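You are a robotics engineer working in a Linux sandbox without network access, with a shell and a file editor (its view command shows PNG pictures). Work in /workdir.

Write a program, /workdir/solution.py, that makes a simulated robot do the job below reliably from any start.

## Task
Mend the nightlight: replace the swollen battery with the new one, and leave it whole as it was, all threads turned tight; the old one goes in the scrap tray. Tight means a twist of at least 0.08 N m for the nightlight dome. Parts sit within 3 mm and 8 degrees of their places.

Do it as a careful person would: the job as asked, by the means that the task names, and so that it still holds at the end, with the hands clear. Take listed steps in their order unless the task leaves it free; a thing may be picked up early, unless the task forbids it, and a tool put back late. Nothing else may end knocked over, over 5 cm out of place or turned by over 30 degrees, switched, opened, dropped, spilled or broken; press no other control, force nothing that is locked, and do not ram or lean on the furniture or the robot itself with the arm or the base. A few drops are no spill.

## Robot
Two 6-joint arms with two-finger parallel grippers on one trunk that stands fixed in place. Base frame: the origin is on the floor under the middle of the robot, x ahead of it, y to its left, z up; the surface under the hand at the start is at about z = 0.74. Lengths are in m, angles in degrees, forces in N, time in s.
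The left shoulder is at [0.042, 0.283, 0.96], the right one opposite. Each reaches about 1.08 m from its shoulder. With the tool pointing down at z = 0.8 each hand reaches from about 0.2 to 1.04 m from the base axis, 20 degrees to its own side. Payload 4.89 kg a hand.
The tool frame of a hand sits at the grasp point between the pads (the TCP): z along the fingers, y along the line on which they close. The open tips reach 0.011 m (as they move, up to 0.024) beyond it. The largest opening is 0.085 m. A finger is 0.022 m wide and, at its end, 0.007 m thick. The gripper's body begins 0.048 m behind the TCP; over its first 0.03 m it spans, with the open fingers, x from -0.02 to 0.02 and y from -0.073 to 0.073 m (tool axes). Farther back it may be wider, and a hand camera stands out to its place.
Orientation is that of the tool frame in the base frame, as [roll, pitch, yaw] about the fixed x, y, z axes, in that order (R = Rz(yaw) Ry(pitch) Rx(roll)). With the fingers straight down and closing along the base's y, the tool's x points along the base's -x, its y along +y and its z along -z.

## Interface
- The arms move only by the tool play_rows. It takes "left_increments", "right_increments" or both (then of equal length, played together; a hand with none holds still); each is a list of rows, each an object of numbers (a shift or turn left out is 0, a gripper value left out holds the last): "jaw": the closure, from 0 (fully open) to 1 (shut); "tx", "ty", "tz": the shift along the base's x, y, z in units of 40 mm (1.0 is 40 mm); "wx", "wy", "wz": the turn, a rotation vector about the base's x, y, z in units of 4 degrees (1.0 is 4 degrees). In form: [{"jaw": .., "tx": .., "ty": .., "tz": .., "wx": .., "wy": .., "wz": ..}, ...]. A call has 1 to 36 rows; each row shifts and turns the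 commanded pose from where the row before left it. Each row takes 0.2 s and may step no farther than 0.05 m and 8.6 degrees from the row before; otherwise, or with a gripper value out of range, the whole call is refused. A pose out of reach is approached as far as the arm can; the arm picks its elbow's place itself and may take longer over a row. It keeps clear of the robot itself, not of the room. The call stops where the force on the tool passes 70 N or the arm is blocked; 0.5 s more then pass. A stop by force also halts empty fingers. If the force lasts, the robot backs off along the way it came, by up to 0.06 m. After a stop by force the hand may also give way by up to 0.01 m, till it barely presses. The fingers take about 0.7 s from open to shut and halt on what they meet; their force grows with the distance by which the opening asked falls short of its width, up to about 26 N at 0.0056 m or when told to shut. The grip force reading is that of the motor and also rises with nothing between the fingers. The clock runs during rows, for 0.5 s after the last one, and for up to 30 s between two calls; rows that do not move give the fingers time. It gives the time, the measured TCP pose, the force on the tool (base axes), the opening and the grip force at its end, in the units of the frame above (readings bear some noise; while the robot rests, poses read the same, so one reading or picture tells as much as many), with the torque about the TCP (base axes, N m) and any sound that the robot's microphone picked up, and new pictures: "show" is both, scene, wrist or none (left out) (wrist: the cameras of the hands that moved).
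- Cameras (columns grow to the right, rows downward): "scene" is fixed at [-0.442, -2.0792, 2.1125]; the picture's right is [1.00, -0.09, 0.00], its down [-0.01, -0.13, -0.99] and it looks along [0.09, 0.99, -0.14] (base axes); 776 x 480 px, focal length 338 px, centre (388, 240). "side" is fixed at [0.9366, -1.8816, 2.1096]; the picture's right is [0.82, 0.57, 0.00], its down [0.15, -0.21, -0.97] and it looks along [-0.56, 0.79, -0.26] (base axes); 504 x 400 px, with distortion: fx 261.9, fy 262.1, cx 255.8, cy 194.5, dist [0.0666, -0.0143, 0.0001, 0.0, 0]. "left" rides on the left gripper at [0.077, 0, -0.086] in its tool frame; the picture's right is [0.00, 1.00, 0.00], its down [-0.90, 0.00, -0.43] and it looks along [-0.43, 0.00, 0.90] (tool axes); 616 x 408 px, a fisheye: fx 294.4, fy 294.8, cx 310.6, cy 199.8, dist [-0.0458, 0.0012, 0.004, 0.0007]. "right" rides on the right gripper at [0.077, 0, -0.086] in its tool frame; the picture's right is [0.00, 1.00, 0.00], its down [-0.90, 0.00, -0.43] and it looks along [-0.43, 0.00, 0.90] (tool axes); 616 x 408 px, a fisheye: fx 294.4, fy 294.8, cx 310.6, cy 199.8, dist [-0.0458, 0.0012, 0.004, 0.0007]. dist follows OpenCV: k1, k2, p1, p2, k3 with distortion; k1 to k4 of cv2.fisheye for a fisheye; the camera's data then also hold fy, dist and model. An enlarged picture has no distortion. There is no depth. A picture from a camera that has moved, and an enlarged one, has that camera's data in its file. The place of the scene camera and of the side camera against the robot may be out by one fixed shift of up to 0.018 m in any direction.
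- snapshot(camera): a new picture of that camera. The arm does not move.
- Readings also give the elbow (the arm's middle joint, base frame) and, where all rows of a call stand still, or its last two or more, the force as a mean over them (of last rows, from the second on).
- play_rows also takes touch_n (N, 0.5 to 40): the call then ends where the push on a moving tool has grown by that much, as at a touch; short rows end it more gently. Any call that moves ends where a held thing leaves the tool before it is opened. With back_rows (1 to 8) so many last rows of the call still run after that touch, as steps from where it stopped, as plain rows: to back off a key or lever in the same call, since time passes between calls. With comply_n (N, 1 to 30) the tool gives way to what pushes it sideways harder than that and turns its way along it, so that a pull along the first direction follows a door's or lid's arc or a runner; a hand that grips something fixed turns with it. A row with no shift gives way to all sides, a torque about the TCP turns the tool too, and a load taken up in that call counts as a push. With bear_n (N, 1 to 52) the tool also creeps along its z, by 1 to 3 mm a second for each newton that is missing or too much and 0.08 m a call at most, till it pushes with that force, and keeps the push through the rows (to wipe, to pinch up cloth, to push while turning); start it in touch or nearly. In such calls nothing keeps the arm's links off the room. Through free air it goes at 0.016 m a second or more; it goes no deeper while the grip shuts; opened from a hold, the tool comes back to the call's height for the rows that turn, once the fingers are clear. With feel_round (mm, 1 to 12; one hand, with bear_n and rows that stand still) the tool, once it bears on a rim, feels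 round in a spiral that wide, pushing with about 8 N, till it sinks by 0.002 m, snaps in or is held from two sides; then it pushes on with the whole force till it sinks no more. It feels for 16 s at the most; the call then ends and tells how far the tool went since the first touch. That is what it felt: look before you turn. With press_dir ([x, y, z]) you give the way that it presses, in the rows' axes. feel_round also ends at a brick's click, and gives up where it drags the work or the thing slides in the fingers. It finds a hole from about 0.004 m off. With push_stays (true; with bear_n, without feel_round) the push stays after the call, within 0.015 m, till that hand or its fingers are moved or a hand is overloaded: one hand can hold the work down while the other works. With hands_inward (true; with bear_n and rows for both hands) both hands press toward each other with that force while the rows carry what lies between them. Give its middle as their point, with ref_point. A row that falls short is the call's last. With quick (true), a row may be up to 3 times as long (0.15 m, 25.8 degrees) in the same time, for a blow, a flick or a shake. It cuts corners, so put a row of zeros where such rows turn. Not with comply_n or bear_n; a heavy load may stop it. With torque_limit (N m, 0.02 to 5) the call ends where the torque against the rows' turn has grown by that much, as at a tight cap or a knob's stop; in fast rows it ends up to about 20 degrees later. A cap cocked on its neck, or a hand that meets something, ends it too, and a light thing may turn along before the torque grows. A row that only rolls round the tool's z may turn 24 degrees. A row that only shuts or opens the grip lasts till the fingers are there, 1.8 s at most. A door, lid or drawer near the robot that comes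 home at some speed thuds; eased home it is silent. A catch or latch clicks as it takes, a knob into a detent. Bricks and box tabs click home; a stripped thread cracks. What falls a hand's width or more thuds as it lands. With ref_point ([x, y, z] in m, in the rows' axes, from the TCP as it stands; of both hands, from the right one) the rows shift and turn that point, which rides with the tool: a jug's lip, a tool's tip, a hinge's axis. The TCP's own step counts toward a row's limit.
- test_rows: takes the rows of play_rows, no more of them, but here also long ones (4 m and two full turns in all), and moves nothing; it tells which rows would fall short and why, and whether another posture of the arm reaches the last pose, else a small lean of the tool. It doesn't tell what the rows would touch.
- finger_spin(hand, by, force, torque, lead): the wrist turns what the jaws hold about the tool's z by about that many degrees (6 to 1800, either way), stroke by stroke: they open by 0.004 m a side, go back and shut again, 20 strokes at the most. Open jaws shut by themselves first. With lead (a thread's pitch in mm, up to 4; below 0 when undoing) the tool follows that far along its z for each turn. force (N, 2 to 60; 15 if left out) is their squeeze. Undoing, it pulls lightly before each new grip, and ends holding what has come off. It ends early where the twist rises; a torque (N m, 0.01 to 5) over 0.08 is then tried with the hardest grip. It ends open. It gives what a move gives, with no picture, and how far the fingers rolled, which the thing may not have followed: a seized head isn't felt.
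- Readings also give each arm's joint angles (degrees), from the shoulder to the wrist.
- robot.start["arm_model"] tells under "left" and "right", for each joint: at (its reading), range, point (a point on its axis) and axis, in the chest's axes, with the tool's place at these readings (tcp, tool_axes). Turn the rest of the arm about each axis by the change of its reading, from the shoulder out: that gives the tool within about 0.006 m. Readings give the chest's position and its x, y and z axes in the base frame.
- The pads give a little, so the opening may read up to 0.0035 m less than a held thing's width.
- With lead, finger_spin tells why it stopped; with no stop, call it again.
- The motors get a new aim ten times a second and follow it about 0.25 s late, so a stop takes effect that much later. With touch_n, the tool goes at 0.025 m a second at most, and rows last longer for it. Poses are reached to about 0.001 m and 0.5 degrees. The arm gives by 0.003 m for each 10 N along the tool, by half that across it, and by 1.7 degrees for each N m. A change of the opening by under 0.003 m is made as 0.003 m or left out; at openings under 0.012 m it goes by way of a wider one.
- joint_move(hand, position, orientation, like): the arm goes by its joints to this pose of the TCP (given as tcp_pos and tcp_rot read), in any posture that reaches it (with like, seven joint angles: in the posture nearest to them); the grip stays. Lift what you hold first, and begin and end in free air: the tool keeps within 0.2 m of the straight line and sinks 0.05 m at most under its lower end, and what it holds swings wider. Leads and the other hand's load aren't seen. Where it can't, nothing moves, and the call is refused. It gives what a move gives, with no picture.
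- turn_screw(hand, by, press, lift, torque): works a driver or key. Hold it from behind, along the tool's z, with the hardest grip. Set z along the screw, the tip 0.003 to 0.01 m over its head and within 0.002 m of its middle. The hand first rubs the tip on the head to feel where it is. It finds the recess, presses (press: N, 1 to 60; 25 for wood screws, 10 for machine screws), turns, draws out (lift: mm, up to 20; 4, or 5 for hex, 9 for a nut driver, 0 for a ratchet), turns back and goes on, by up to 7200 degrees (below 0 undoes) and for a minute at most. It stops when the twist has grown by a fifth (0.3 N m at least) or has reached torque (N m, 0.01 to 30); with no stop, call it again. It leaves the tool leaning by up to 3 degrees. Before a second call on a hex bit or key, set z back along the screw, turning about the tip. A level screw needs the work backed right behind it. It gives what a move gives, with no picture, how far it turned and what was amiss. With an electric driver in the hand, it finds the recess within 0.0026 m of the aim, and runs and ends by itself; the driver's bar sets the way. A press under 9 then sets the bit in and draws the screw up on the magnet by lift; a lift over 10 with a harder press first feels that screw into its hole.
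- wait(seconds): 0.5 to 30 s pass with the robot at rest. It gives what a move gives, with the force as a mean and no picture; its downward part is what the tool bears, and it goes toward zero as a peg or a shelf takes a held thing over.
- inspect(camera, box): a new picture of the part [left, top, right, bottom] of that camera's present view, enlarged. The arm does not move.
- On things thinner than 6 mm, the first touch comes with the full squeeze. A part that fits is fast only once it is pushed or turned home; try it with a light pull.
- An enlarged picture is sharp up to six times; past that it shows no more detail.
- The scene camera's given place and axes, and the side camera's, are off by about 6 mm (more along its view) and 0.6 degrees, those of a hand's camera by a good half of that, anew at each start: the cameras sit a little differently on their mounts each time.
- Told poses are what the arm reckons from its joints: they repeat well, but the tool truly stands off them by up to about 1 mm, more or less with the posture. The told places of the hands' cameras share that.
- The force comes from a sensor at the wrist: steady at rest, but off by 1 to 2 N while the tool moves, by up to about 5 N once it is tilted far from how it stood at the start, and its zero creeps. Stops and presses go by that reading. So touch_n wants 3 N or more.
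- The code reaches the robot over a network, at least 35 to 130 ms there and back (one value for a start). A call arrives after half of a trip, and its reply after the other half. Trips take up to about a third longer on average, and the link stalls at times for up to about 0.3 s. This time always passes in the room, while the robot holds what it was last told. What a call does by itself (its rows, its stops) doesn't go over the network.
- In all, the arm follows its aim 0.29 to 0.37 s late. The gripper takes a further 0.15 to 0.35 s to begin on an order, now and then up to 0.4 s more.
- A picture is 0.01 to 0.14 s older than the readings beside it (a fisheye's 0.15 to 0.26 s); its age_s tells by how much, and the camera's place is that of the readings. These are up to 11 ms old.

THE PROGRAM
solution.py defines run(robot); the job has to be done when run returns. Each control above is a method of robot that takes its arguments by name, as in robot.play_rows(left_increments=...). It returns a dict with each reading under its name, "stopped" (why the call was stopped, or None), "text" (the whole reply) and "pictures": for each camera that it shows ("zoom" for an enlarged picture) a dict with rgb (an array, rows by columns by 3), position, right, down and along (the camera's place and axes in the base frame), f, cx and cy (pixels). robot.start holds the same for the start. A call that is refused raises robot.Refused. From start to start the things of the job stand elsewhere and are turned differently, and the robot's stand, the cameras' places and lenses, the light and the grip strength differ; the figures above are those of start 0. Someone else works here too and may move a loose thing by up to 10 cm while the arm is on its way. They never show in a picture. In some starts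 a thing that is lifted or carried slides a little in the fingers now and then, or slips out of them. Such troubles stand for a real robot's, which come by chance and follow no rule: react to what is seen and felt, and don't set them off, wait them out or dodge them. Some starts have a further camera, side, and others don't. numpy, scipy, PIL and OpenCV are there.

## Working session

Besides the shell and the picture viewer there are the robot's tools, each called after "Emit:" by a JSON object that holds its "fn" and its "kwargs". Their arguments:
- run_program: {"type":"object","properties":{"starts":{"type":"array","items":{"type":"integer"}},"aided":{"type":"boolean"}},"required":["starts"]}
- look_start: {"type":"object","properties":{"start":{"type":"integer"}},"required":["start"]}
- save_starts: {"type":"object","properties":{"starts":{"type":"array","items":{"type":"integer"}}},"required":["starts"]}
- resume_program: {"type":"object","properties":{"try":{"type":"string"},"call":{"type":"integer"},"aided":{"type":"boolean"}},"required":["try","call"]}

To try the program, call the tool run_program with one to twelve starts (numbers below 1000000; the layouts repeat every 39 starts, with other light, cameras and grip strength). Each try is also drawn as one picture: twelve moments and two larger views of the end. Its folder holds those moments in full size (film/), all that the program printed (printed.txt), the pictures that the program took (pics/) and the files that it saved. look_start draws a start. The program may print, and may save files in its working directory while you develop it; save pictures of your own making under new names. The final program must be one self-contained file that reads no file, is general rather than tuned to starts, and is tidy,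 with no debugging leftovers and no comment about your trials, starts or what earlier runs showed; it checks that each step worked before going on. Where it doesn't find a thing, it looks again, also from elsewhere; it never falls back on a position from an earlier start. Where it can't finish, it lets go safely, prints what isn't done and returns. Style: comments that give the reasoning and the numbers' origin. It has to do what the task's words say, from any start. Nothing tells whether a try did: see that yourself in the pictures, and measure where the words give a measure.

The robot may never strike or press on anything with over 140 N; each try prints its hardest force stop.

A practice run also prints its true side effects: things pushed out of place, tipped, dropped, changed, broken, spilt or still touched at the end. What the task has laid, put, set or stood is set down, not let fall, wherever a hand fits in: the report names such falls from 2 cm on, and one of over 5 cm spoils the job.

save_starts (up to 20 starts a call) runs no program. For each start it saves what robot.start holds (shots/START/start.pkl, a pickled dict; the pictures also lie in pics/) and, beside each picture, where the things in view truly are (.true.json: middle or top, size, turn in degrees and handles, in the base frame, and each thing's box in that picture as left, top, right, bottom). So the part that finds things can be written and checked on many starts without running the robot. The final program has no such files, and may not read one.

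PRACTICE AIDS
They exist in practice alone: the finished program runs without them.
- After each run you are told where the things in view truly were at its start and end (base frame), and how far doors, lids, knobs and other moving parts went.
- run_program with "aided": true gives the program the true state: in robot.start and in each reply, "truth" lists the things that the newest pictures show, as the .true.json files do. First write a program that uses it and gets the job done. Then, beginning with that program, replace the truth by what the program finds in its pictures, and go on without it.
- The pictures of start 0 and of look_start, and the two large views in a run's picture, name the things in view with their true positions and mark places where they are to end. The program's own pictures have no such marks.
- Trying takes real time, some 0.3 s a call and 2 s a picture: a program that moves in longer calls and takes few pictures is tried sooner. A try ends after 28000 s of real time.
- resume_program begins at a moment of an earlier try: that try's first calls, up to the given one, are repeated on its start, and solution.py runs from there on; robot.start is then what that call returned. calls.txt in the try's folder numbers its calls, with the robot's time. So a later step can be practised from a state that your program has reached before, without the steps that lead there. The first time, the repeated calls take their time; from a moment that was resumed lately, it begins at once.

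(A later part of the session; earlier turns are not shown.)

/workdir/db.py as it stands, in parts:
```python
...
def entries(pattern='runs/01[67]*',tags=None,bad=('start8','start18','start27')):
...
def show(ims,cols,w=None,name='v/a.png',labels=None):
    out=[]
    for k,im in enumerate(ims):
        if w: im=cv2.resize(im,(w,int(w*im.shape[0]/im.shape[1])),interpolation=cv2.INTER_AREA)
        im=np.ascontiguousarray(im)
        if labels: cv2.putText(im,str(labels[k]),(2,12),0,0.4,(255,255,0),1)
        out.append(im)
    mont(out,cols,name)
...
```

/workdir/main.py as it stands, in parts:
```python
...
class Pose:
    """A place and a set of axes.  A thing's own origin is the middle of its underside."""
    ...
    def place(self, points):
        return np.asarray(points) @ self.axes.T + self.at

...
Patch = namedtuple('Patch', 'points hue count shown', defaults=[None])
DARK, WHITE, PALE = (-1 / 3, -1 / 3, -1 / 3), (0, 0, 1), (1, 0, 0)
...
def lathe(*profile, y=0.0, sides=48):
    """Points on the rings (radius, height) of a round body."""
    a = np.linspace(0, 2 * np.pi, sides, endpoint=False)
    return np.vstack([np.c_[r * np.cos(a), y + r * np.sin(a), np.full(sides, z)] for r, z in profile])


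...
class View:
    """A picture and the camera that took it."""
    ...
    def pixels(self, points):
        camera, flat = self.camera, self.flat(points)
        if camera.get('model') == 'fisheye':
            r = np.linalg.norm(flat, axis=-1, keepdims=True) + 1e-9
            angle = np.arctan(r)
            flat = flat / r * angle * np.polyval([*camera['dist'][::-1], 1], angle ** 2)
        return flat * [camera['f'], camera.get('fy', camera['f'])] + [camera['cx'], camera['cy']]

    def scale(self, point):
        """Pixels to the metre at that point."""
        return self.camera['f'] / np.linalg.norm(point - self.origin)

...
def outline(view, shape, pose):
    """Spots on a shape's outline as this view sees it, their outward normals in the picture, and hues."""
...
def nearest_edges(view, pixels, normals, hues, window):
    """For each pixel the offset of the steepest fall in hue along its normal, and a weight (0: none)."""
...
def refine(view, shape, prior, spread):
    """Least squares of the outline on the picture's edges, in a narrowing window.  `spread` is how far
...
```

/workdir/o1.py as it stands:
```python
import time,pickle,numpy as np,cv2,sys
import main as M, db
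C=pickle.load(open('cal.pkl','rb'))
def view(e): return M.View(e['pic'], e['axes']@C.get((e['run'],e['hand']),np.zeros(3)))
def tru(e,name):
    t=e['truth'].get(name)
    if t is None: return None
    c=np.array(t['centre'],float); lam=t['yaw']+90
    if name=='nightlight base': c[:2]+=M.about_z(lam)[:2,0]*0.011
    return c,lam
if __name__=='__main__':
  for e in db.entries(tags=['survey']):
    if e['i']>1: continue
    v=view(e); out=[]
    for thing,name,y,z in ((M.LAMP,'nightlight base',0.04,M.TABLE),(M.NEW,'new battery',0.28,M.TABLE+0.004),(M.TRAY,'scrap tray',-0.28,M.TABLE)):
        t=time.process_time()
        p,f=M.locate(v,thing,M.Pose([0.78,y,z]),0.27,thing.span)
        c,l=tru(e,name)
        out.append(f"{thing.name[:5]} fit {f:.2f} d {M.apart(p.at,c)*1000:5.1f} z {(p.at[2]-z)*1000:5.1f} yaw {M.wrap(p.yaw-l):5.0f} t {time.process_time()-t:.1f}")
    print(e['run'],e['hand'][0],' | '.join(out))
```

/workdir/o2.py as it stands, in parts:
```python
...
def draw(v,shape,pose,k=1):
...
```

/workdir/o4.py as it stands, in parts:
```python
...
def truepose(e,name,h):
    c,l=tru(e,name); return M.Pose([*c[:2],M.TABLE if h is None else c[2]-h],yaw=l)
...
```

```bash
cd /workdir && cut -c1-210 runs/018_start0/log.txt | sed -n 1,150p
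```

```text
1 t2 l survey._cal.calibrate.set_gap  [573.8, 215.4, 1038.6] g85.3 F[0.0, 0.0, 0.0]
2 t4 l survey._cal.calibrate.go  [620.0, 360.1, 999.9] g85.3 F[0.0, -0.0, 0.0]
   MOUNT left [-1.1, -0.3, -0.7]
4 t5 r survey._cal.calibrate.set_gap  [607.7, -268.3, 1066.4] g85.3 F[-1.0, -0.0, 0.0]
5 t7 r survey._cal.calibrate.go  [619.9, -359.7, 1000.0] g85.3 F[-0.0, 0.0, 0.0]
   MOUNT right [0.5, 1.8, -5.3]
7 t10 l survey.go  [680.0, 219.8, 1139.7] g85.3 F[-0.0, 0.0, 1.0]
9 t12 r survey.go  [680.4, -219.8, 1139.5] g85.3 F[-0.0, 0.0, -1.0]
10 t13 r survey.go  [680.2, -219.9, 1140.6] g85.3 F[-0.0, -1.0, 0.0]
11 t14 r survey.go  [680.1, -220.1, 1139.6] g85.3 F[-0.0, 0.0, -0.0]
   SEE #0 nightlight fit 0.71 at [822.3, -41.1, 740.1] yaw -17.8 lean 0.0 d 
   SEE #1 new battery fit 0.88 at [814.7, 286.5, 744.0] yaw 2.7 lean 0.0 d 
   SEE #2 scrap tray fit 0.97 at [802.4, -332.0, 733.8] yaw 28.5 lean 1.3 d 
13 t24 r fetch_lamp.stand_by.travel.go  [639.7, -419.9, 1019.8] g85.3 F[-0.0, -0.0, 0.0]
14 t25 r fetch_lamp.stand_by.travel.go  [639.8, -419.6, 1019.9] g85.3 F[-0.0, 0.0, 1.0]
15 t27 l fetch_lamp.hold_lamp.set_gap  [680.0, 219.9, 1139.8] g75.2 F[0.0, -0.0, 0.0]
16 t30 l fetch_lamp.hold_lamp.find.travel.go  [707.2, -4.4, 938.7] g75.2 F[1.0, 0.0, 1.0]
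17 t31 l fetch_lamp.hold_lamp.find.travel.go  [707.8, -4.6, 899.9] g75.2 F[1.0, 0.0, 1.0]
   SEE #3 nightlight fit 0.62 at [825.2, -42.2, 740.7] yaw -17.7 lean 0.0 d [2.9, -1.1, 0.7]
19 t33 l fetch_lamp.hold_lamp.go  [734.7, -13.3, 800.1] g75.2 F[1.0, 1.0, 1.0]
20 t36 l fetch_lamp.hold_lamp.feel {'touch_n': 6} [756.3, -20.6, 767.1] g75.2 F[1.0, 0.0, 1.0]
21 t38 l fetch_lamp.hold_lamp.shut_on.set_gap  [756.0, -20.5, 767.2] g43.9 F[2.0, 0.0, 1.0]
22 t42 l fetch_lamp.slide_lamp.go  [633.9, 50.9, 766.9] g43.9 F[4.0, -2.0, 2.0]
23 t43 l fetch_lamp.slide_lamp.check_hold  [633.8, 51.1, 766.9] g43.9 F[2.0, -1.0, 1.0]
24 t44 r park.take.grip.find_part.set_gap  [639.9, -419.6, 1019.8] g60.1 F[-1.0, -1.0, 0.0]
25 t48 r park.take.grip.find_part.find.travel.go  [705.3, 41.6, 955.6] g60.5 F[-0.0, -1.0, 0.0]
26 t49 r park.take.grip.find_part.find.travel.go  [705.0, 41.3, 955.8] g60.5 F[-0.0, -1.0, -0.0]
27 t50 r park.take.grip.find_part.find.travel.go  [705.9, 40.1, 956.1] g60.5 F[-0.0, 0.0, 0.0]
28 t52 r park.take.grip.find_part.find.travel.go  [704.8, 39.6, 955.0] g60.5 F[-1.0, -0.0, -0.0]
   SEE #4 dome fit 0.64 at [704.1, 39.6, 782.2] yaw -8.2 lean 0.0 d [-0.9, -0.4, 0.2]
30 t53 r park.take.grip.go  [703.8, 39.7, 956.1] g60.5 F[-0.0, -1.0, 0.0]
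31 t56 r park.take.grip.feel {'touch_n': 4} [703.9, 39.6, 906.2] g60.1 F[-0.0, -0.0, 0.0]
   SEE #5 dome fit 0.57 at [704.1, 39.5, 782.1] yaw -10.4 lean 0.0 d [0.1, -0.2, -0.1]
33 t58 r park.take.grip.shut_on.set_gap  [703.8, 39.6, 906.4] g32.0 F[-2.0, -0.0, 1.0]
34 t105 r park.take.unscrew.spin {'by': -720, 'force': 25, 'lead': -4.0} [703.3, 39.5, 917.5] g32.0 F[-0.0, -1.0, -1.0] fingers rolled: -551.0 strokes: 5 stopped: it has come off its thread and is still held
35 t107 r park.take.unscrew.feel {'touch_n': 8} [703.2, 39.6, 934.0] g32.0 F[-1.0, -1.0, -2.0]
36 t113 r park.take.unscrew.go  [703.1, 39.8, 934.4] g32.0 F[-0.0, 0.0, -1.0]
37 t115 r park.set_down.carry.go  [702.9, 39.6, 1004.5] g32.0 F[0.0, 0.0, -1.0]
38 t116 r park.set_down.carry.go  [688.0, -94.9, 1004.4] g32.0 F[-1.0, -0.0, -0.0]
39 t118 r park.set_down.carry.go  [687.8, -94.6, 905.6] g32.0 F[-1.0, 0.0, -0.0]
40 t121 r park.set_down.carry.go  [649.5, -425.7, 905.4] g32.0 F[0.0, -1.0, -1.0]
41 t123 r park.set_down.carry.go  [649.5, -426.7, 905.8] g32.0 F[-0.0, 0.0, -0.0]
42 t125 r park.set_down.feel {'touch_n': 4} [649.6, -426.4, 873.8] g32.0 F[-0.0, -0.0, -1.0]
43 t126 r park.set_down.feel {'touch_n': 3} [649.7, -426.2, 867.0] g32.0 F[0.0, -0.0, 0.0] TOUCH
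44 t128 r park.set_down.release.set_gap  [649.6, -426.2, 867.0] g60.1 F[0.0, -0.0, 0.0]
45 t129 r park.set_down.go  [649.3, -426.2, 913.0] g60.1 F[-0.0, -0.0, 0.0]
46 t130 l park.check_hold  [633.1, 51.5, 766.8] g43.9 F[-1.0, 2.0, 3.0]
47 t131 r park.take.grip.find_part.set_gap  [649.4, -426.1, 912.8] g78.1 F[0.0, -0.0, 0.0]
48 t135 r park.take.grip.find_part.find.travel.go  [706.1, 39.0, 905.1] g78.1 F[-0.0, -0.0, 0.0]
49 t136 r park.take.grip.find_part.find.travel.go  [706.0, 39.5, 904.9] g78.1 F[-0.0, -0.0, 0.0]
50 t137 r park.take.grip.find_part.find.travel.go  [704.6, 39.6, 906.2] g78.1 F[0.0, -1.0, 0.0]
   SEE #6 lens fit 0.56 at [703.5, 40.0, 834.7] yaw -9.3 lean 0.0 d [-1.5, -0.0, -0.3]
52 t139 r park.take.grip.go  [703.6, 39.8, 906.2] g78.1 F[1.0, -0.0, 1.0]
53 t142 r park.take.grip.feel {'touch_n': 4} [703.4, 40.0, 856.3] g78.1 F[0.0, -0.0, 0.0]
   SEE #7 lens fit 0.51 at [704.2, 39.5, 834.9] yaw -9.5 lean 0.0 d [0.7, -0.5, 0.1]
55 t144 r park.take.grip.shut_on.set_gap  [703.3, 40.1, 856.5] g54.0 F[-1.0, 0.0, -0.0]
56 t146 r park.take.feel {'touch_n': 20} [703.3, 40.2, 872.7] g54.0 F[-0.0, -0.0, -0.0]
57 t146 r park.set_down.carry.go  [703.5, 40.2, 880.5] g54.0 F[-0.0, -1.0, -0.0]
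58 t148 r park.set_down.carry.go  [771.8, -74.2, 880.4] g54.0 F[0.0, -0.0, -0.0]
59 t149 r park.set_down.carry.go  [771.7, -73.8, 805.1] g54.0 F[-0.0, -1.0, -1.0]
60 t151 r park.set_down.carry.go  [829.5, -170.6, 805.0] g54.0 F[-0.0, 0.0, 0.0]
61 t152 r park.set_down.carry.go  [830.6, -169.5, 803.9] g54.0 F[0.0, -0.0, -0.0]
62 t154 r park.set_down.carry.go  [829.8, -170.6, 804.0] g54.0 F[-0.0, -0.0, 1.0]
63 t156 r park.set_down.feel {'touch_n': 4} [829.4, -170.6, 771.3] g54.0 F[-0.0, -0.0, -1.0]
64 t158 r park.set_down.feel {'touch_n': 3} [829.8, -170.6, 761.3] g54.0 F[0.0, -0.0, 1.0] TOUCH
65 t159 r park.set_down.release.set_gap  [829.8, -170.6, 761.3] g78.1 F[0.0, -1.0, 1.0]
66 t160 r park.set_down.go  [829.7, -170.7, 811.7] g78.1 F[0.0, -0.0, 0.0]
67 t161 l park.check_hold  [632.8, 51.6, 766.8] g43.9 F[-0.0, 1.0, 2.0]
68 t162 r park.take.grip.find_part.set_gap  [829.7, -170.7, 811.6] g47.9 F[-0.0, 0.0, 1.0]
69 t164 r park.take.grip.find_part.find.travel.go  [829.7, -170.5, 881.9] g47.9 F[0.0, -0.0, -0.0]
70 t166 r park.take.grip.find_part.find.travel.go  [704.6, 40.1, 893.4] g47.9 F[-0.0, -0.0, -0.0]
71 t168 r park.take.grip.find_part.find.travel.go  [704.5, 39.9, 894.6] g47.9 F[0.0, -0.0, -0.0]
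72 t169 r park.take.grip.find_part.find.travel.go  [705.6, 39.8, 893.4] g47.9 F[-0.0, -1.0, -0.0]
   SEE #8 light board fit 0.92 at [703.2, 40.1, 815.8] yaw -9.4 lean 0.0 d [-1.8, 0.1, -0.2]
74 t171 r park.take.grip.go  [703.4, 40.8, 894.4] g47.9 F[-0.0, 0.0, 0.0]
75 t172 r park.take.grip.go  [702.6, 40.1, 893.4] g47.9 F[0.0, -0.0, -0.0]
76 t173 r park.take.grip.go  [703.3, 40.0, 893.5] g47.9 F[-0.0, -0.0, 0.0]
77 t176 r park.take.grip.feel {'touch_n': 4} [703.5, 40.0, 843.9] g47.9 F[-0.0, -0.0, -0.0]
   SEE #9 light board fit 0.72 at [703.1, 40.0, 815.6] yaw -39.3 lean 0.0 d [-0.0, -0.0, -0.2]
79 t178 r park.take.grip.shut_on.set_gap  [703.4, 39.6, 844.1] g24.1 F[-1.0, -2.0, 0.0]
80 t180 r park.take.feel {'touch_n': 20} [703.3, 40.2, 860.6] g24.1 F[-0.0, -0.0, -1.0] heard: pop
81 t181 r park.set_down.carry.go  [703.2, 40.0, 867.9] g24.1 F[-0.0, -0.0, -0.0]
82 t183 r park.set_down.carry.go  [704.5, -94.8, 868.2] g24.1 F[0.0, 0.0, -0.0]
83 t184 r park.set_down.carry.go  [704.6, -94.9, 810.6] g24.1 F[-0.0, 0.0, 0.0]
84 t185 r park.set_down.carry.go  [704.7, -170.0, 811.2] g24.1 F[-0.0, -0.0, 0.0]
85 t187 r park.set_down.carry.go  [705.5, -169.9, 810.2] g24.1 F[-0.0, 0.0, -0.0]
86 t189 r park.set_down.feel {'touch_n': 4} [705.5, -170.1, 777.6] g24.1 F[0.0, -0.0, 0.0]
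87 t191 r park.set_down.feel {'touch_n': 3} [705.7, -169.8, 768.1] g24.1 F[0.0, -0.0, 1.0] TOUCH
88 t192 r park.set_down.release.set_gap  [705.6, -169.8, 768.1] g47.5 F[-0.0, -0.0, 0.0]
89 t193 r park.set_down.go  [705.7, -170.1, 818.1] g47.5 F[0.0, -0.0, -0.0]
90 t194 l park.check_hold  [632.7, 51.6, 766.8] g43.9 F[0.0, 2.0, 2.0]
91 t195 r scrap_old_battery.take.grip.find_part.set_gap  [705.6, -170.0, 817.8] g55.4 F[-0.0, -0.0, -0.0]
92 t196 r scrap_old_battery.take.grip.find_part.find.travel.go  [705.4, -170.2, 863.0] g55.4 F[-0.0, -1.0, -1.0]
93 t200 r scrap_old_battery.take.grip.find_part.find.travel.go  [704.2, 39.4, 871.0] g55.4 F[-1.0, -0.0, 0.0]
94 t201 r scrap_old_battery.take.grip.find_part.find.travel.go  [704.9, 40.3, 870.0] g55.4 F[-0.0, -1.0, 1.0]
   SEE #10 swollen battery fit 0.78 at [703.3, 39.4, 792.5] yaw -9.4 lean 0.0 d [-1.7, -0.6, -0.5]
96 t203 r scrap_old_battery.take.grip.go  [703.0, 39.6, 869.8] g55.4 F[-0.0, 0.0, 0.0]
97 t206 r scrap_old_battery.take.grip.feel {'touch_n': 4} [703.0, 39.5, 820.0] g55.4 F[-0.0, -0.0, 0.0]
   SEE #11 swollen battery fit 0.79 at [703.4, 39.3, 792.7] yaw -9.4 lean 0.0 d [0.1, -0.1, 0.2]
99 t208 r scrap_old_battery.take.grip.shut_on.set_gap  [702.9, 39.6, 820.2] g33.8 F[-1.0, -0.0, 1.0]
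100 t210 r scrap_old_battery.take.feel {'touch_n': 20} [703.3, 39.7, 836.6] g33.8 F[-0.0, 0.0, 0.0] heard: pop
101 t211 r scrap_old_battery.carry.go  [703.0, 39.6, 867.5] g33.8 F[-0.0, -0.0, 0.0]
102 t213 r scrap_old_battery.carry.go  [745.2, -86.8, 867.4] g33.8 F[-1.0, -0.0, -0.0]
103 t214 r scrap_old_battery.carry.go  [745.4, -86.1, 810.2] g33.8 F[-1.0, -1.0, -0.0]
104 t216 r scrap_old_battery.carry.go  [811.3, -282.7, 811.1] g33.8 F[-1.0, 0.0, -0.0]
105 t217 r scrap_old_battery.carry.go  [810.2, -282.3, 808.7] g33.8 F[-0.0, 0.0, -1.0]
106 t219 r scrap_old_battery.carry.go  [810.8, -282.6, 809.9] g33.8 F[-0.0, -1.0, -1.0]
107 t220 r scrap_old_battery.find.travel.go  [810.7, -282.6, 809.9] g33.8 F[-0.0, -0.0, -1.0]
   SEE #12 scrap tray fit 0.76 at [802.9, -331.8, 741.2] yaw 28.3 lean 0.0 d [0.5, 0.3, 1.2]
109 t221 r scrap_old_battery.set_down.carry.go  [810.7, -282.6, 809.9] g33.8 F[-0.0, -0.0, -1.0]
110 t222 r scrap_old_battery.set_down.carry.go  [803.1, -332.2, 810.4] g33.8 F[-0.0, -0.0, -0.0]
111 t224 r scrap_old_battery.set_down.carry.go  [803.0, -331.9, 809.2] g33.8 F[-1.0, -0.0, -0.0]
112 t225 r scrap_old_battery.set_down.feel {'touch_n': 4} [803.1, -332.1, 781.2] g33.8 F[-1.0, -0.0, -0.0]
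113 t228 r scrap_old_battery.set_down.feel {'touch_n': 3} [802.9, -331.8, 771.4] g33.8 F[-1.0, -0.0, 2.0] TOUCH
114 t229 r scrap_old_battery.set_down.release.set_gap  [802.9, -331.8, 771.4] g56.2 F[-0.0, -0.0, 1.0]
115 t230 r scrap_old_battery.set_down.go  [803.5, -331.9, 821.4] g56.2 F[-0.0, -1.0, -0.0]
116 t231 r scrap_old_battery.find_part.set_gap  [803.5, -331.9, 821.4] g56.2 F[-0.0, -1.0, -0.0]
117 t232 r scrap_old_battery.find_part.find.travel.go  [803.5, -331.9, 821.4] g56.2 F[-0.0, -0.0, -0.0]
118 t233 r scrap_old_battery.find_part.find.travel.go  [802.4, -331.5, 821.4] g56.2 F[-0.0, -1.0, -0.0]
   SEE #13 swollen battery fit 0.96 at [803.3, -331.8, 743.3] yaw -9.3 lean 0.0 d [0.4, -0.0, -0.7]
   SEE #14 scrap tray fit 0.76 at [802.4, -331.8, 741.2] yaw 28.3 lean 0.0 d [-0.4, -0.1, -0.0]
121 t235 r scrap_old_battery.stand_by.travel.go  [802.1, -331.8, 896.9] g56.2 F[-0.0, -1.0, -1.0]
122 t238 r scrap_old_battery.stand_by.travel.go  [639.4, -420.2, 1019.3] g56.2 F[0.0, -0.0, -0.0]
123 t240 r scrap_old_battery.stand_by.travel.go  [639.4, -420.2, 1020.3] g56.2 F[0.0, -0.0, 0.0]
124 t241 r scrap_old_battery.stand_by.travel.go  [640.6, -420.2, 1020.1] g56.2 F[-1.0, -0.0, 0.0]
125 t242 l fit_new_battery.let_go_of_lamp.set_gap  [632.5, 51.7, 766.6] g74.9 F[1.0, 0.0, 1.0]
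126 t244 l fit_new_battery.let_go_of_lamp.go  [593.1, 58.4, 823.8] g74.9 F[2.0, 0.0, 0.0]
127 t245 l fit_new_battery.let_go_of_lamp.go  [592.4, 59.1, 899.7] g74.9 F[1.0, 0.0, 1.0]
128 t246 l fit_new_battery.take.grip.find_part.set_gap  [592.5, 59.1, 899.8] g55.4 F[1.0, 0.0, 1.0]
129 t249 l fit_new_battery.take.grip.find_part.find.travel.go  [812.3, 285.5, 863.1] g55.4 F[0.0, -0.0, 0.0]
130 t251 l fit_new_battery.take.grip.find_part.find.travel.go  [812.9, 285.7, 821.2] g55.4 F[0.0, -0.0, 0.0]
131 t252 l fit_new_battery.take.grip.find_part.find.travel.go  [814.1, 286.5, 821.0] g55.4 F[1.0, 0.0, 1.0]
132 t253 l fit_new_battery.take.grip.find_part.find.travel.go  [815.2, 286.5, 822.2] g55.4 F[1.0, -0.0, -0.0]
   SEE #15 new battery fit 0.90 at [817.8, 285.9, 744.3] yaw 2.9 lean 0.0 d [3.1, -0.6, 0.3]
134 t255 l fit_new_battery.take.grip.go  [817.3, 285.5, 821.5] g55.4 F[0.0, -0.0, 0.0]
135 t256 l fit_new_battery.take.grip.go  [818.3, 286.2, 821.5] g55.4 F[0.0, 1.0, -0.0]
136 t257 l fit_new_battery.take.grip.go  [818.0, 286.2, 822.6] g55.4 F[1.0, 0.0, -0.0]
137 t260 l fit_new_battery.take.grip.feel {'touch_n': 4} [817.0, 286.3, 771.3] g55.4 F[1.0, 0.0, 0.0]
   SEE #16 new battery fit 0.88 at [816.4, 285.3, 743.8] yaw 2.9 lean 0.0 d [-1.4, -0.6, -0.5]
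139 t262 l fit_new_battery.take.grip.shut_on.set_gap  [817.3, 285.6, 771.6] g33.8 F[1.0, 0.0, 1.0]
140 t263 l fit_new_battery.take.feel {'touch_n': 20} [817.5, 285.3, 787.9] g33.8 F[1.0, 0.0, -1.0]
141 t264 l fit_new_battery.carry.go  [817.0, 285.4, 809.1] g33.8 F[0.0, 0.0, -0.0]
142 t266 l fit_new_battery.carry.go  [759.9, 160.6, 809.1] g33.8 F[0.0, 0.0, -0.0]
143 t267 l fit_new_battery.carry.go  [759.4, 161.0, 866.6] g33.8 F[1.0, 0.0, -1.0]
144 t269 l fit_new_battery.carry.go  [704.4, 39.3, 865.9] g33.8 F[0.0, -0.0, -0.0]
145 t270 l fit_new_battery.carry.go  [705.2, 40.3, 866.7] g33.8 F[1.0, -0.0, -1.0]
146 t272 l fit_new_battery.find.travel.go  [695.9, -8.9, 872.3] g33.8 F[0.0, -0.0, -0.0]
   SEE #17 lamp base fit 0.68 at [703.8, 40.0, 740.6] yaw -9.2 lean 0.0 d [-1.2, -0.0, 0.6]
148 t273 l fit_new_battery.lower_into_lamp.carry.go  [695.8, -8.5, 867.1] g33.8 F[1.0, 0.0, -0.0]
149 t275 l fit_new_battery.lower_into_lamp.carry.go  [703.5, 40.5, 866.6] g33.8 F[0.0, 0.0, -0.0]
```

```bash
cd /workdir && cut -c1-210 runs/018_start0/log.txt | tail -62
```

```text
273 t487 r fit_dome.is_seated.find_part.find.travel.go  [703.5, 40.7, 955.4] g59.8 F[-0.0, -0.0, 0.0]
274 t488 r fit_dome.is_seated.find_part.find.travel.go  [704.5, 40.4, 955.5] g59.8 F[-0.0, -0.0, 1.0]
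275 t489 r fit_dome.is_seated.find_part.find.travel.go  [703.4, 41.8, 955.6] g59.8 F[0.0, -0.0, 1.0]
   SEE #34 dome fit 0.40 at [705.4, 41.3, 786.1] yaw -10.6 lean 1.8 d [1.4, 0.2, 4.1]
277 t490 r fit_dome.take.grip.find_part.set_gap  [703.4, 41.8, 955.6] g59.8 F[0.0, -0.0, 1.0]
278 t492 r fit_dome.take.grip.find_part.find.travel.go  [701.2, 41.8, 959.6] g59.8 F[0.0, -1.0, 0.0]
   SEE #35 dome fit 0.39 at [705.6, 41.5, 785.9] yaw -10.0 lean 1.8 d [0.2, 0.2, -0.1]
280 t493 r fit_dome.take.grip.go  [702.3, 41.6, 959.7] g59.8 F[-0.0, -1.0, 0.0]
281 t494 r fit_dome.take.grip.go  [701.5, 42.6, 958.9] g59.8 F[-0.0, -0.0, 1.0]
282 t495 r fit_dome.take.grip.go  [701.1, 41.5, 959.8] g59.8 F[-1.0, -1.0, 1.0]
283 t498 r fit_dome.take.grip.feel {'touch_n': 4} [702.2, 42.6, 909.2] g59.8 F[-0.0, -0.0, 1.0]
   SEE #36 dome fit 0.60 at [703.7, 41.6, 782.4] yaw -11.0 lean 0.1 d [-1.9, 0.1, -3.5]
285 t500 r fit_dome.take.grip.shut_on.set_gap  [702.2, 42.3, 908.7] g31.7 F[-1.0, -3.0, 1.0]
286 t502 r fit_dome.take.unscrew.feel {'touch_n': 8} [702.2, 42.5, 909.2] g31.7 F[-0.0, -1.0, 0.0] TOUCH
287 t540 r fit_dome.take.unscrew.spin {'by': -720, 'force': 25, 'lead': -4.0} [704.6, 42.5, 920.2] g31.7 F[-0.0, -0.0, -0.0] fingers rolled: -550.0 strokes: 4 stopped: it has come off its thread and is still he
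288 t542 r fit_dome.take.unscrew.feel {'touch_n': 8} [704.5, 42.6, 934.9] g31.7 F[-1.0, -1.0, -1.0]
289 t548 r fit_dome.take.unscrew.go  [704.2, 42.9, 934.8] g31.7 F[-1.0, -0.0, 0.0]
290 t550 r fit_dome.lower_into_lamp.carry.go  [704.5, 42.7, 1004.6] g31.7 F[-1.0, -0.0, -0.0]
291 t551 r fit_dome.lower_into_lamp.carry.go  [703.5, 41.7, 1004.5] g31.7 F[-1.0, -0.0, -0.0]
   SEE #37 dome fit 0.29 LOW at [701.0, 40.4, 880.9] yaw -12.7 lean 0.2 d [-2.4, -0.9, -0.1]
293 t552 r fit_dome.lower_into_lamp.go  [703.5, 41.7, 1004.5] g31.7 F[-1.0, -0.0, 0.0]
294 t556 r fit_dome.lower_into_lamp.feel {'touch_n': 4} [704.1, 41.0, 923.3] g31.7 F[-1.0, -0.0, 0.0]
295 t558 r fit_dome.lower_into_lamp.feel {'touch_n': 3} [703.8, 41.6, 913.7] g31.7 F[-0.0, -0.0, 1.0] TOUCH
296 t575 r fit_dome.lower_into_lamp.bear {'bear_n': 8, 'feel_round': 4} [704.6, 43.8, 913.9] g31.7 F[-4.0, -3.0, 8.0] the right tool went since the first touch: [0.0008, 0.0023, 0.0]
297 t576 r fit_dome.lower_into_lamp.bear  [704.8, 43.9, 914.0] g31.7 F[-4.0, -3.0, 3.0]
298 t577 r fit_dome.lower_into_lamp.bear  [704.6, 44.1, 914.0] g31.7 F[-2.0, -3.0, -1.0]
299 t580 r fit_dome.lower_into_lamp.carry.go  [705.3, 44.3, 1004.2] g31.7 F[-1.0, -0.0, -0.0]
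300 t581 r fit_dome.lower_into_lamp.carry.go  [705.0, 42.0, 1005.1] g31.7 F[-0.0, -0.0, 0.0]
301 t582 r fit_dome.lower_into_lamp.carry.go  [703.9, 41.2, 1003.9] g31.7 F[-0.0, 0.0, -0.0]
302 t583 r fit_dome.lower_into_lamp.carry.go  [703.9, 41.1, 1004.6] g31.7 F[-1.0, -0.0, 0.0]
   SEE #38 dome fit 0.29 LOW at [702.0, 39.1, 880.8] yaw -13.9 lean 0.2 d [-1.6, -1.6, -0.3]
304 t585 r fit_dome.lower_into_lamp.go  [703.9, 41.1, 1004.5] g31.7 F[-1.0, 0.0, 0.0]
305 t589 r fit_dome.lower_into_lamp.feel {'touch_n': 4} [704.1, 41.0, 923.3] g31.7 F[-0.0, -0.0, 0.0]
306 t590 r fit_dome.lower_into_lamp.feel {'touch_n': 3} [704.1, 41.4, 918.8] g31.7 F[-1.0, 0.0, -0.0] TOUCH
307 t608 r fit_dome.lower_into_lamp.bear {'bear_n': 8, 'feel_round': 4} [702.8, 43.7, 913.7] g31.7 F[2.0, -3.0, 8.0] the right tool went since the first touch: [-0.0009, 0.0018, 0.0001]
308 t609 r fit_dome.lower_into_lamp.bear  [702.0, 43.6, 913.9] g31.7 F[2.0, -1.0, 2.0]
309 t611 r fit_dome.lower_into_lamp.carry.go  [701.4, 44.2, 1004.1] g31.7 F[-0.0, -0.0, -0.0]
310 t612 r fit_dome.lower_into_lamp.carry.go  [703.3, 41.9, 1003.6] g31.7 F[-1.0, 0.0, -1.0]
311 t613 r fit_dome.lower_into_lamp.carry.go  [704.1, 42.1, 1004.3] g31.7 F[-1.0, -0.0, -0.0]
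312 t615 r fit_dome.lower_into_lamp.carry.go  [704.0, 40.9, 1005.4] g31.7 F[-1.0, 0.0, 0.0]
   SEE #39 dome fit 0.31 LOW at [702.3, 41.5, 881.2] yaw -10.2 lean 0.2 d [-2.2, 0.5, -0.7]
314 t616 r fit_dome.lower_into_lamp.go  [704.0, 41.1, 1005.0] g31.7 F[-0.0, -0.0, -0.0]
315 t620 r fit_dome.lower_into_lamp.feel {'touch_n': 4} [703.9, 41.7, 921.8] g31.7 F[-0.0, -0.0, -0.0]
316 t621 r fit_dome.lower_into_lamp.feel {'touch_n': 3} [704.0, 41.5, 920.8] g31.7 F[-1.0, 0.0, 1.0] TOUCH
317 t624 r fit_dome.lower_into_lamp.bear {'bear_n': 8, 'feel_round': 4} [703.4, 41.9, 913.4] g31.7 F[-1.0, 0.0, 2.0] the right tool went since the first touch: [-0.0013, 0.0005, -0.007] stopped in row 4 (right 
318 t626 r let_go_safely.set_down.carry.go  [703.6, 42.0, 1004.1] g31.7 F[-1.0, 0.0, -0.0]
319 t628 r let_go_safely.set_down.carry.go  [687.9, -93.4, 1004.2] g31.7 F[-1.0, -0.0, -1.0]
320 t630 r let_go_safely.set_down.carry.go  [688.0, -92.7, 905.6] g31.7 F[-1.0, -0.0, -0.0]
321 t633 r let_go_safely.set_down.carry.go  [649.5, -424.6, 905.3] g31.7 F[-0.0, -0.0, -0.0]
322 t634 r let_go_safely.set_down.carry.go  [649.5, -424.5, 905.3] g31.7 F[-1.0, -0.0, -0.0]
323 t636 r let_go_safely.set_down.carry.go  [650.6, -424.6, 905.8] g31.7 F[-1.0, -0.0, 0.0]
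324 t638 r let_go_safely.set_down.feel {'touch_n': 4} [650.8, -425.0, 873.5] g31.7 F[-1.0, 0.0, -0.0]
325 t639 r let_go_safely.set_down.feel {'touch_n': 3} [650.9, -424.6, 867.8] g31.7 F[-0.0, -0.0, 0.0] TOUCH
326 t641 r let_go_safely.set_down.release.set_gap  [650.9, -424.6, 867.8] g59.8 F[-1.0, -1.0, 1.0]
327 t642 r let_go_safely.set_down.go  [650.7, -424.8, 914.1] g59.8 F[-1.0, -0.0, 1.0]
328 t643 r let_go_safely.release.set_gap  [650.5, -424.8, 913.3] g79.6 F[-1.0, -0.0, 0.0]
329 t644 r let_go_safely.go  [650.4, -424.7, 950.7] g79.6 F[-0.0, -0.0, -0.0]
330 t646 l let_go_safely.let_go_of_lamp.set_gap  [632.9, 53.5, 766.6] g74.9 F[1.0, 0.0, 2.0]
331 t647 l let_go_safely.let_go_of_lamp.go  [593.5, 60.3, 823.8] g74.9 F[1.0, 1.0, 1.0]
332 t648 l let_go_safely.let_go_of_lamp.go  [592.8, 60.4, 899.3] g74.9 F[1.0, 0.0, 1.0]
333 t649 l let_go_safely.release.set_gap  [592.9, 60.4, 899.3] g85.3 F[1.0, 0.0, 1.0]
334 t650 l let_go_safely.go  [593.4, 60.4, 950.9] g85.3 F[1.0, -0.0, 0.0]
```

```bash
cd /workdir && cat > lv.py <<'EOF'
import pickle,cv2,numpy as np,sys,glob
import main as M, db
from o2 import draw
THINGS={t.name:t for t in (M.LAMP,M.BASE,M.TRAY,M.DOME,M.LENS,M.BOARD,M.OLD,M.NEW)}
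def load(run):
    L=pickle.load(open(glob.glob(f'runs/{run}*/log.pkl')[0],'rb'))
    for e in L:
        e['pic']['rgb']=cv2.imdecode(e['pic']['rgb'],1)[...,::-1].copy()
        e['view']=M.View(e['pic'],e['origin']-np.array(e['pic']['position'])); e['thing']=THINGS[e['thing']]
        e['guess']=M.Pose(*e['guess']); e['pose']=M.Pose(*e['pose'])
    return L
if __name__=='__main__':
    L=load(sys.argv[1]); ks=[int(k) for k in sys.argv[2].split(',')]; w=int(sys.argv[3]) if len(sys.argv)>3 else 380
    db.show([draw(L[k]['view'],L[k]['thing'].shape,L[k]['pose']) for k in ks],1540//w,w,labels=[f"{k} {L[k]['thing'].name} {L[k]['fit']:.2f}" for k in ks])
EOF
grep -n "SEE.*dome" runs/018_start0/log.txt | cut -c1-150; python3 lv.py 018 4,34,36,37 760
```

```text
30:   SEE #4 dome fit 0.64 at [704.1, 39.6, 782.2] yaw -8.2 lean 0.0 d [-0.9, -0.4, 0.2]
33:   SEE #5 dome fit 0.57 at [704.1, 39.5, 782.1] yaw -10.4 lean 0.0 d [0.1, -0.2, -0.1]
252:   SEE #31 dome fit 0.67 at [650.3, -425.3, 740.1] yaw -14.7 lean 0.0 d [0.3, -0.3, 0.1]
257:   SEE #32 dome fit 0.57 at [650.2, -425.6, 740.0] yaw -14.7 lean 0.0 d [-0.1, -0.2, -0.1]
265:   SEE #33 dome fit 0.51 at [704.5, 41.5, 881.0] yaw -10.8 lean 0.1 d [0.9, 0.1, -0.5]
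277:   SEE #34 dome fit 0.40 at [705.4, 41.3, 786.1] yaw -10.6 lean 1.8 d [1.4, 0.2, 4.1]
280:   SEE #35 dome fit 0.39 at [705.6, 41.5, 785.9] yaw -10.0 lean 1.8 d [0.2, 0.2, -0.1]
285:   SEE #36 dome fit 0.60 at [703.7, 41.6, 782.4] yaw -11.0 lean 0.1 d [-1.9, 0.1, -3.5]
293:   SEE #37 dome fit 0.29 LOW at [701.0, 40.4, 880.9] yaw -12.7 lean 0.2 d [-2.4, -0.9, -0.1]
304:   SEE #38 dome fit 0.29 LOW at [702.0, 39.1, 880.8] yaw -13.9 lean 0.2 d [-1.6, -1.6, -0.3]
314:   SEE #39 dome fit 0.31 LOW at [702.3, 41.5, 881.2] yaw -10.2 lean 0.2 d [-2.2, 0.5, -0.7]
```

View /workdir/v/a.png

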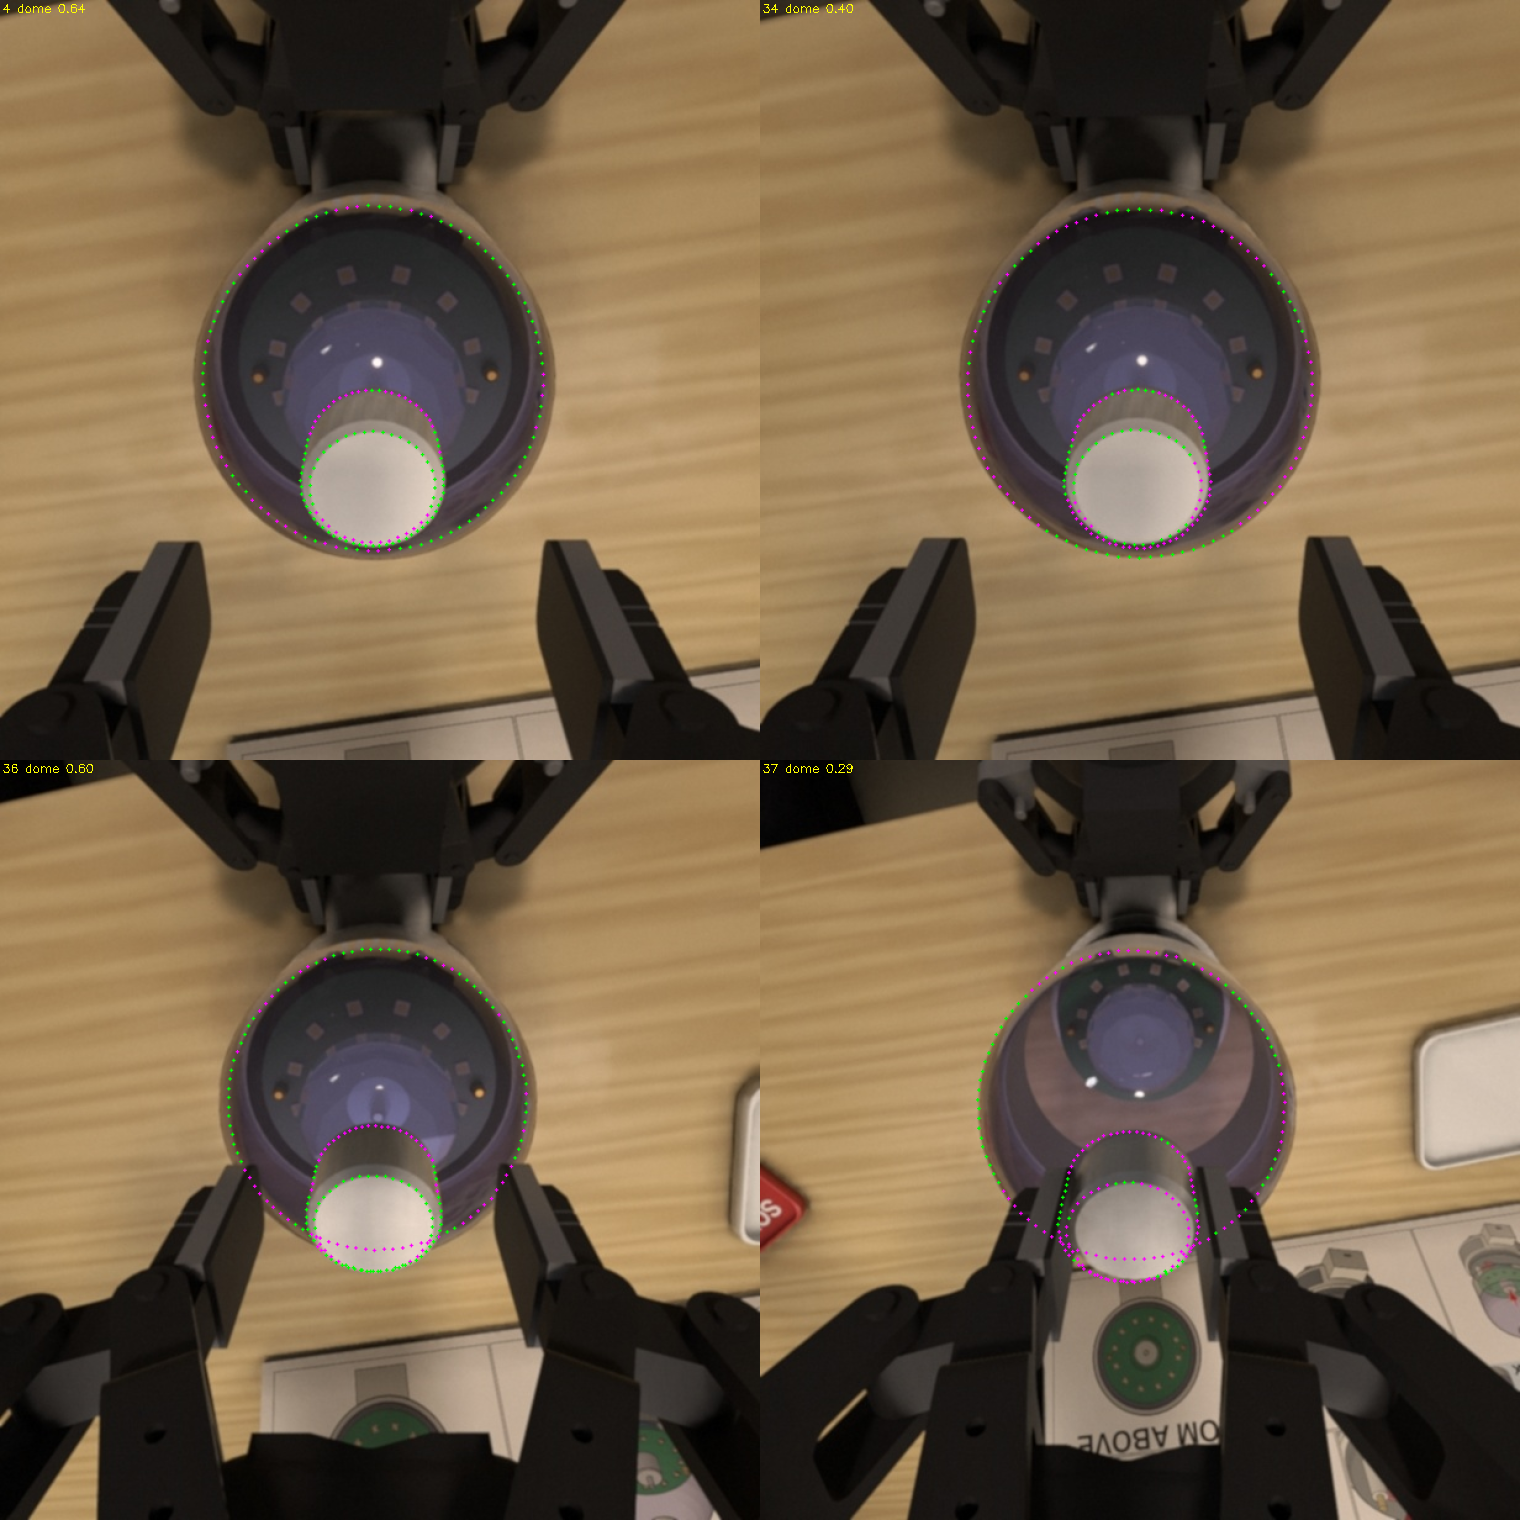

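```bash
cd /workdir && cat > o10.py <<'EOF'
import numpy as np,cv2,sys,inspect
import main as M, db
from main import *
from o1 import view,tru
from o4 import truepose
from o2 import draw
GREY=(-0.5,1,-0.5)
def shape(ro=53.8,zo=50.2,ho=52,z0=0.5,ri=51.3,zi=50.2,hi=49.2,zb=36.3,rk=16.2,zk0=99,zk1=116.8,rt=14,zt=119,hue=GREY):
    ro,zo,ho,z0,ri,zi,hi,zb,rk,zk0,zk1,rt,zt=np.array([ro,zo,ho,z0,ri,zi,hi,zb,rk,zk0,zk1,rt,zt])/1000
    a=np.radians(np.arange(0,80,10))
    return [Patch(lathe((rk,zk0),(rk,zk1),(rt,zt)),WHITE,70,lambda x,y,z:z>zk0+0.001),
            Patch(lathe((rk,zk0),(rk,zk1),(rt,zt)),hue,70,lambda x,y,z:z<zk0+0.001),
            Patch(lathe((rt,zt)),WHITE,40),
            Patch(lathe((ri,zb),*zip(ri*np.cos(a),zi+hi*np.sin(a))),DARK,80),
            Patch(lathe((ro,z0),*zip(ro*np.cos(a),zo+ho*np.sin(a))),DARK,100)]
E=[(view(e),truepose(e,'nightlight dome',0.0595),e['tag']) for e in db.entries(tags=['knob','dome_held','dome_parked']) if not(e['run'].endswith('start1') and e['i']>34)][::2]
def run(sh):
    out=[]
    for v,t,_ in E:
        p,f=refine(v,sh,t,(0.002,0.002,0.0003,0,0,0))
        sp,n,h=outline(v,sh,p); off,w=nearest_edges(v,v.pixels(p.place(sp)),n,h,0.001*v.scale(p.at))
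        out.append((p,f,np.mean(np.where(w>0,np.minimum(abs(off)/v.scale(p.at)*1000,0.7),0.7))))
    return out
if __name__=='__main__':
  par={k:float(v.default) for k,v in inspect.signature(shape).parameters.items() if k!='hue'}
  cost=lambda par:np.mean([o[2] for o in run(shape(**par))])
  for hue in (GREY,(-1,2,-1),(0.3,0.7,-1),(0,1,-1),(0,1,0),WHITE): print(hue,cost({**par,'hue':hue}))
  c=cost(par)
  for st in (1,0.5,0.2):
    for j in par:
        for s in (1,-1):
            moved=False
            while True:
                y={**par,j:round(par[j]+s*st,2)}; cy=cost(y)
                if cy<c-2e-4: par,c,moved=y,cy,True
                else: break
            if moved: break
    print(par,c,flush=True)
  out=run(shape(**par))
  print(np.mean([(p.at-t.at)*1000 for (v,t,_),(p,f,_) in zip(E,out)],0),np.mean([o[1] for o in out]))
  db.show([draw(v,shape(**par),p) for (v,t,_),(p,f,_) in zip(E,out)][:6],3,510)
EOF
time python3 o10.py
```

```text
(-0.5, 1, -0.5) 0.4687261515144097
(-1, 2, -1) 0.4491807009402613
(0.3, 0.7, -1) 0.4576334594368116
(0, 1, -1) 0.4555659370357999
(0, 1, 0) 0.4317628370602495
(0, 0, 1) 0.4446098370965934
{'ro': 54.8, 'zo': 49.2, 'ho': 53.0, 'z0': 0.5, 'ri': 51.3, 'zi': 50.2, 'hi': 49.2, 'zb': 36.3, 'rk': 16.2, 'zk0': 97.0, 'zk1': 116.8, 'rt': 14.0, 'zt': 119.0} 0.39472422877322744
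{'ro': 54.8, 'zo': 49.2, 'ho': 53.0, 'z0': 0.0, 'ri': 51.3, 'zi': 50.2, 'hi': 49.2, 'zb': 36.3, 'rk': 16.2, 'zk0': 97.5, 'zk1': 116.8, 'rt': 14.0, 'zt': 119.0} 0.3942771975797287
{'ro': 54.8, 'zo': 49.2, 'ho': 53.0, 'z0': 0.0, 'ri': 51.3, 'zi': 50.4, 'hi': 49.0, 'zb': 36.3, 'rk': 16.2, 'zk0': 97.3, 'zk1': 116.8, 'rt': 14.0, 'zt': 119.0} 0.39278942025144964
[ 0.19316981  0.18693495 -0.16012573] 0.5793103448275864
real	0m30.775s
user	0m30.479s
sys	0m0.468s
```

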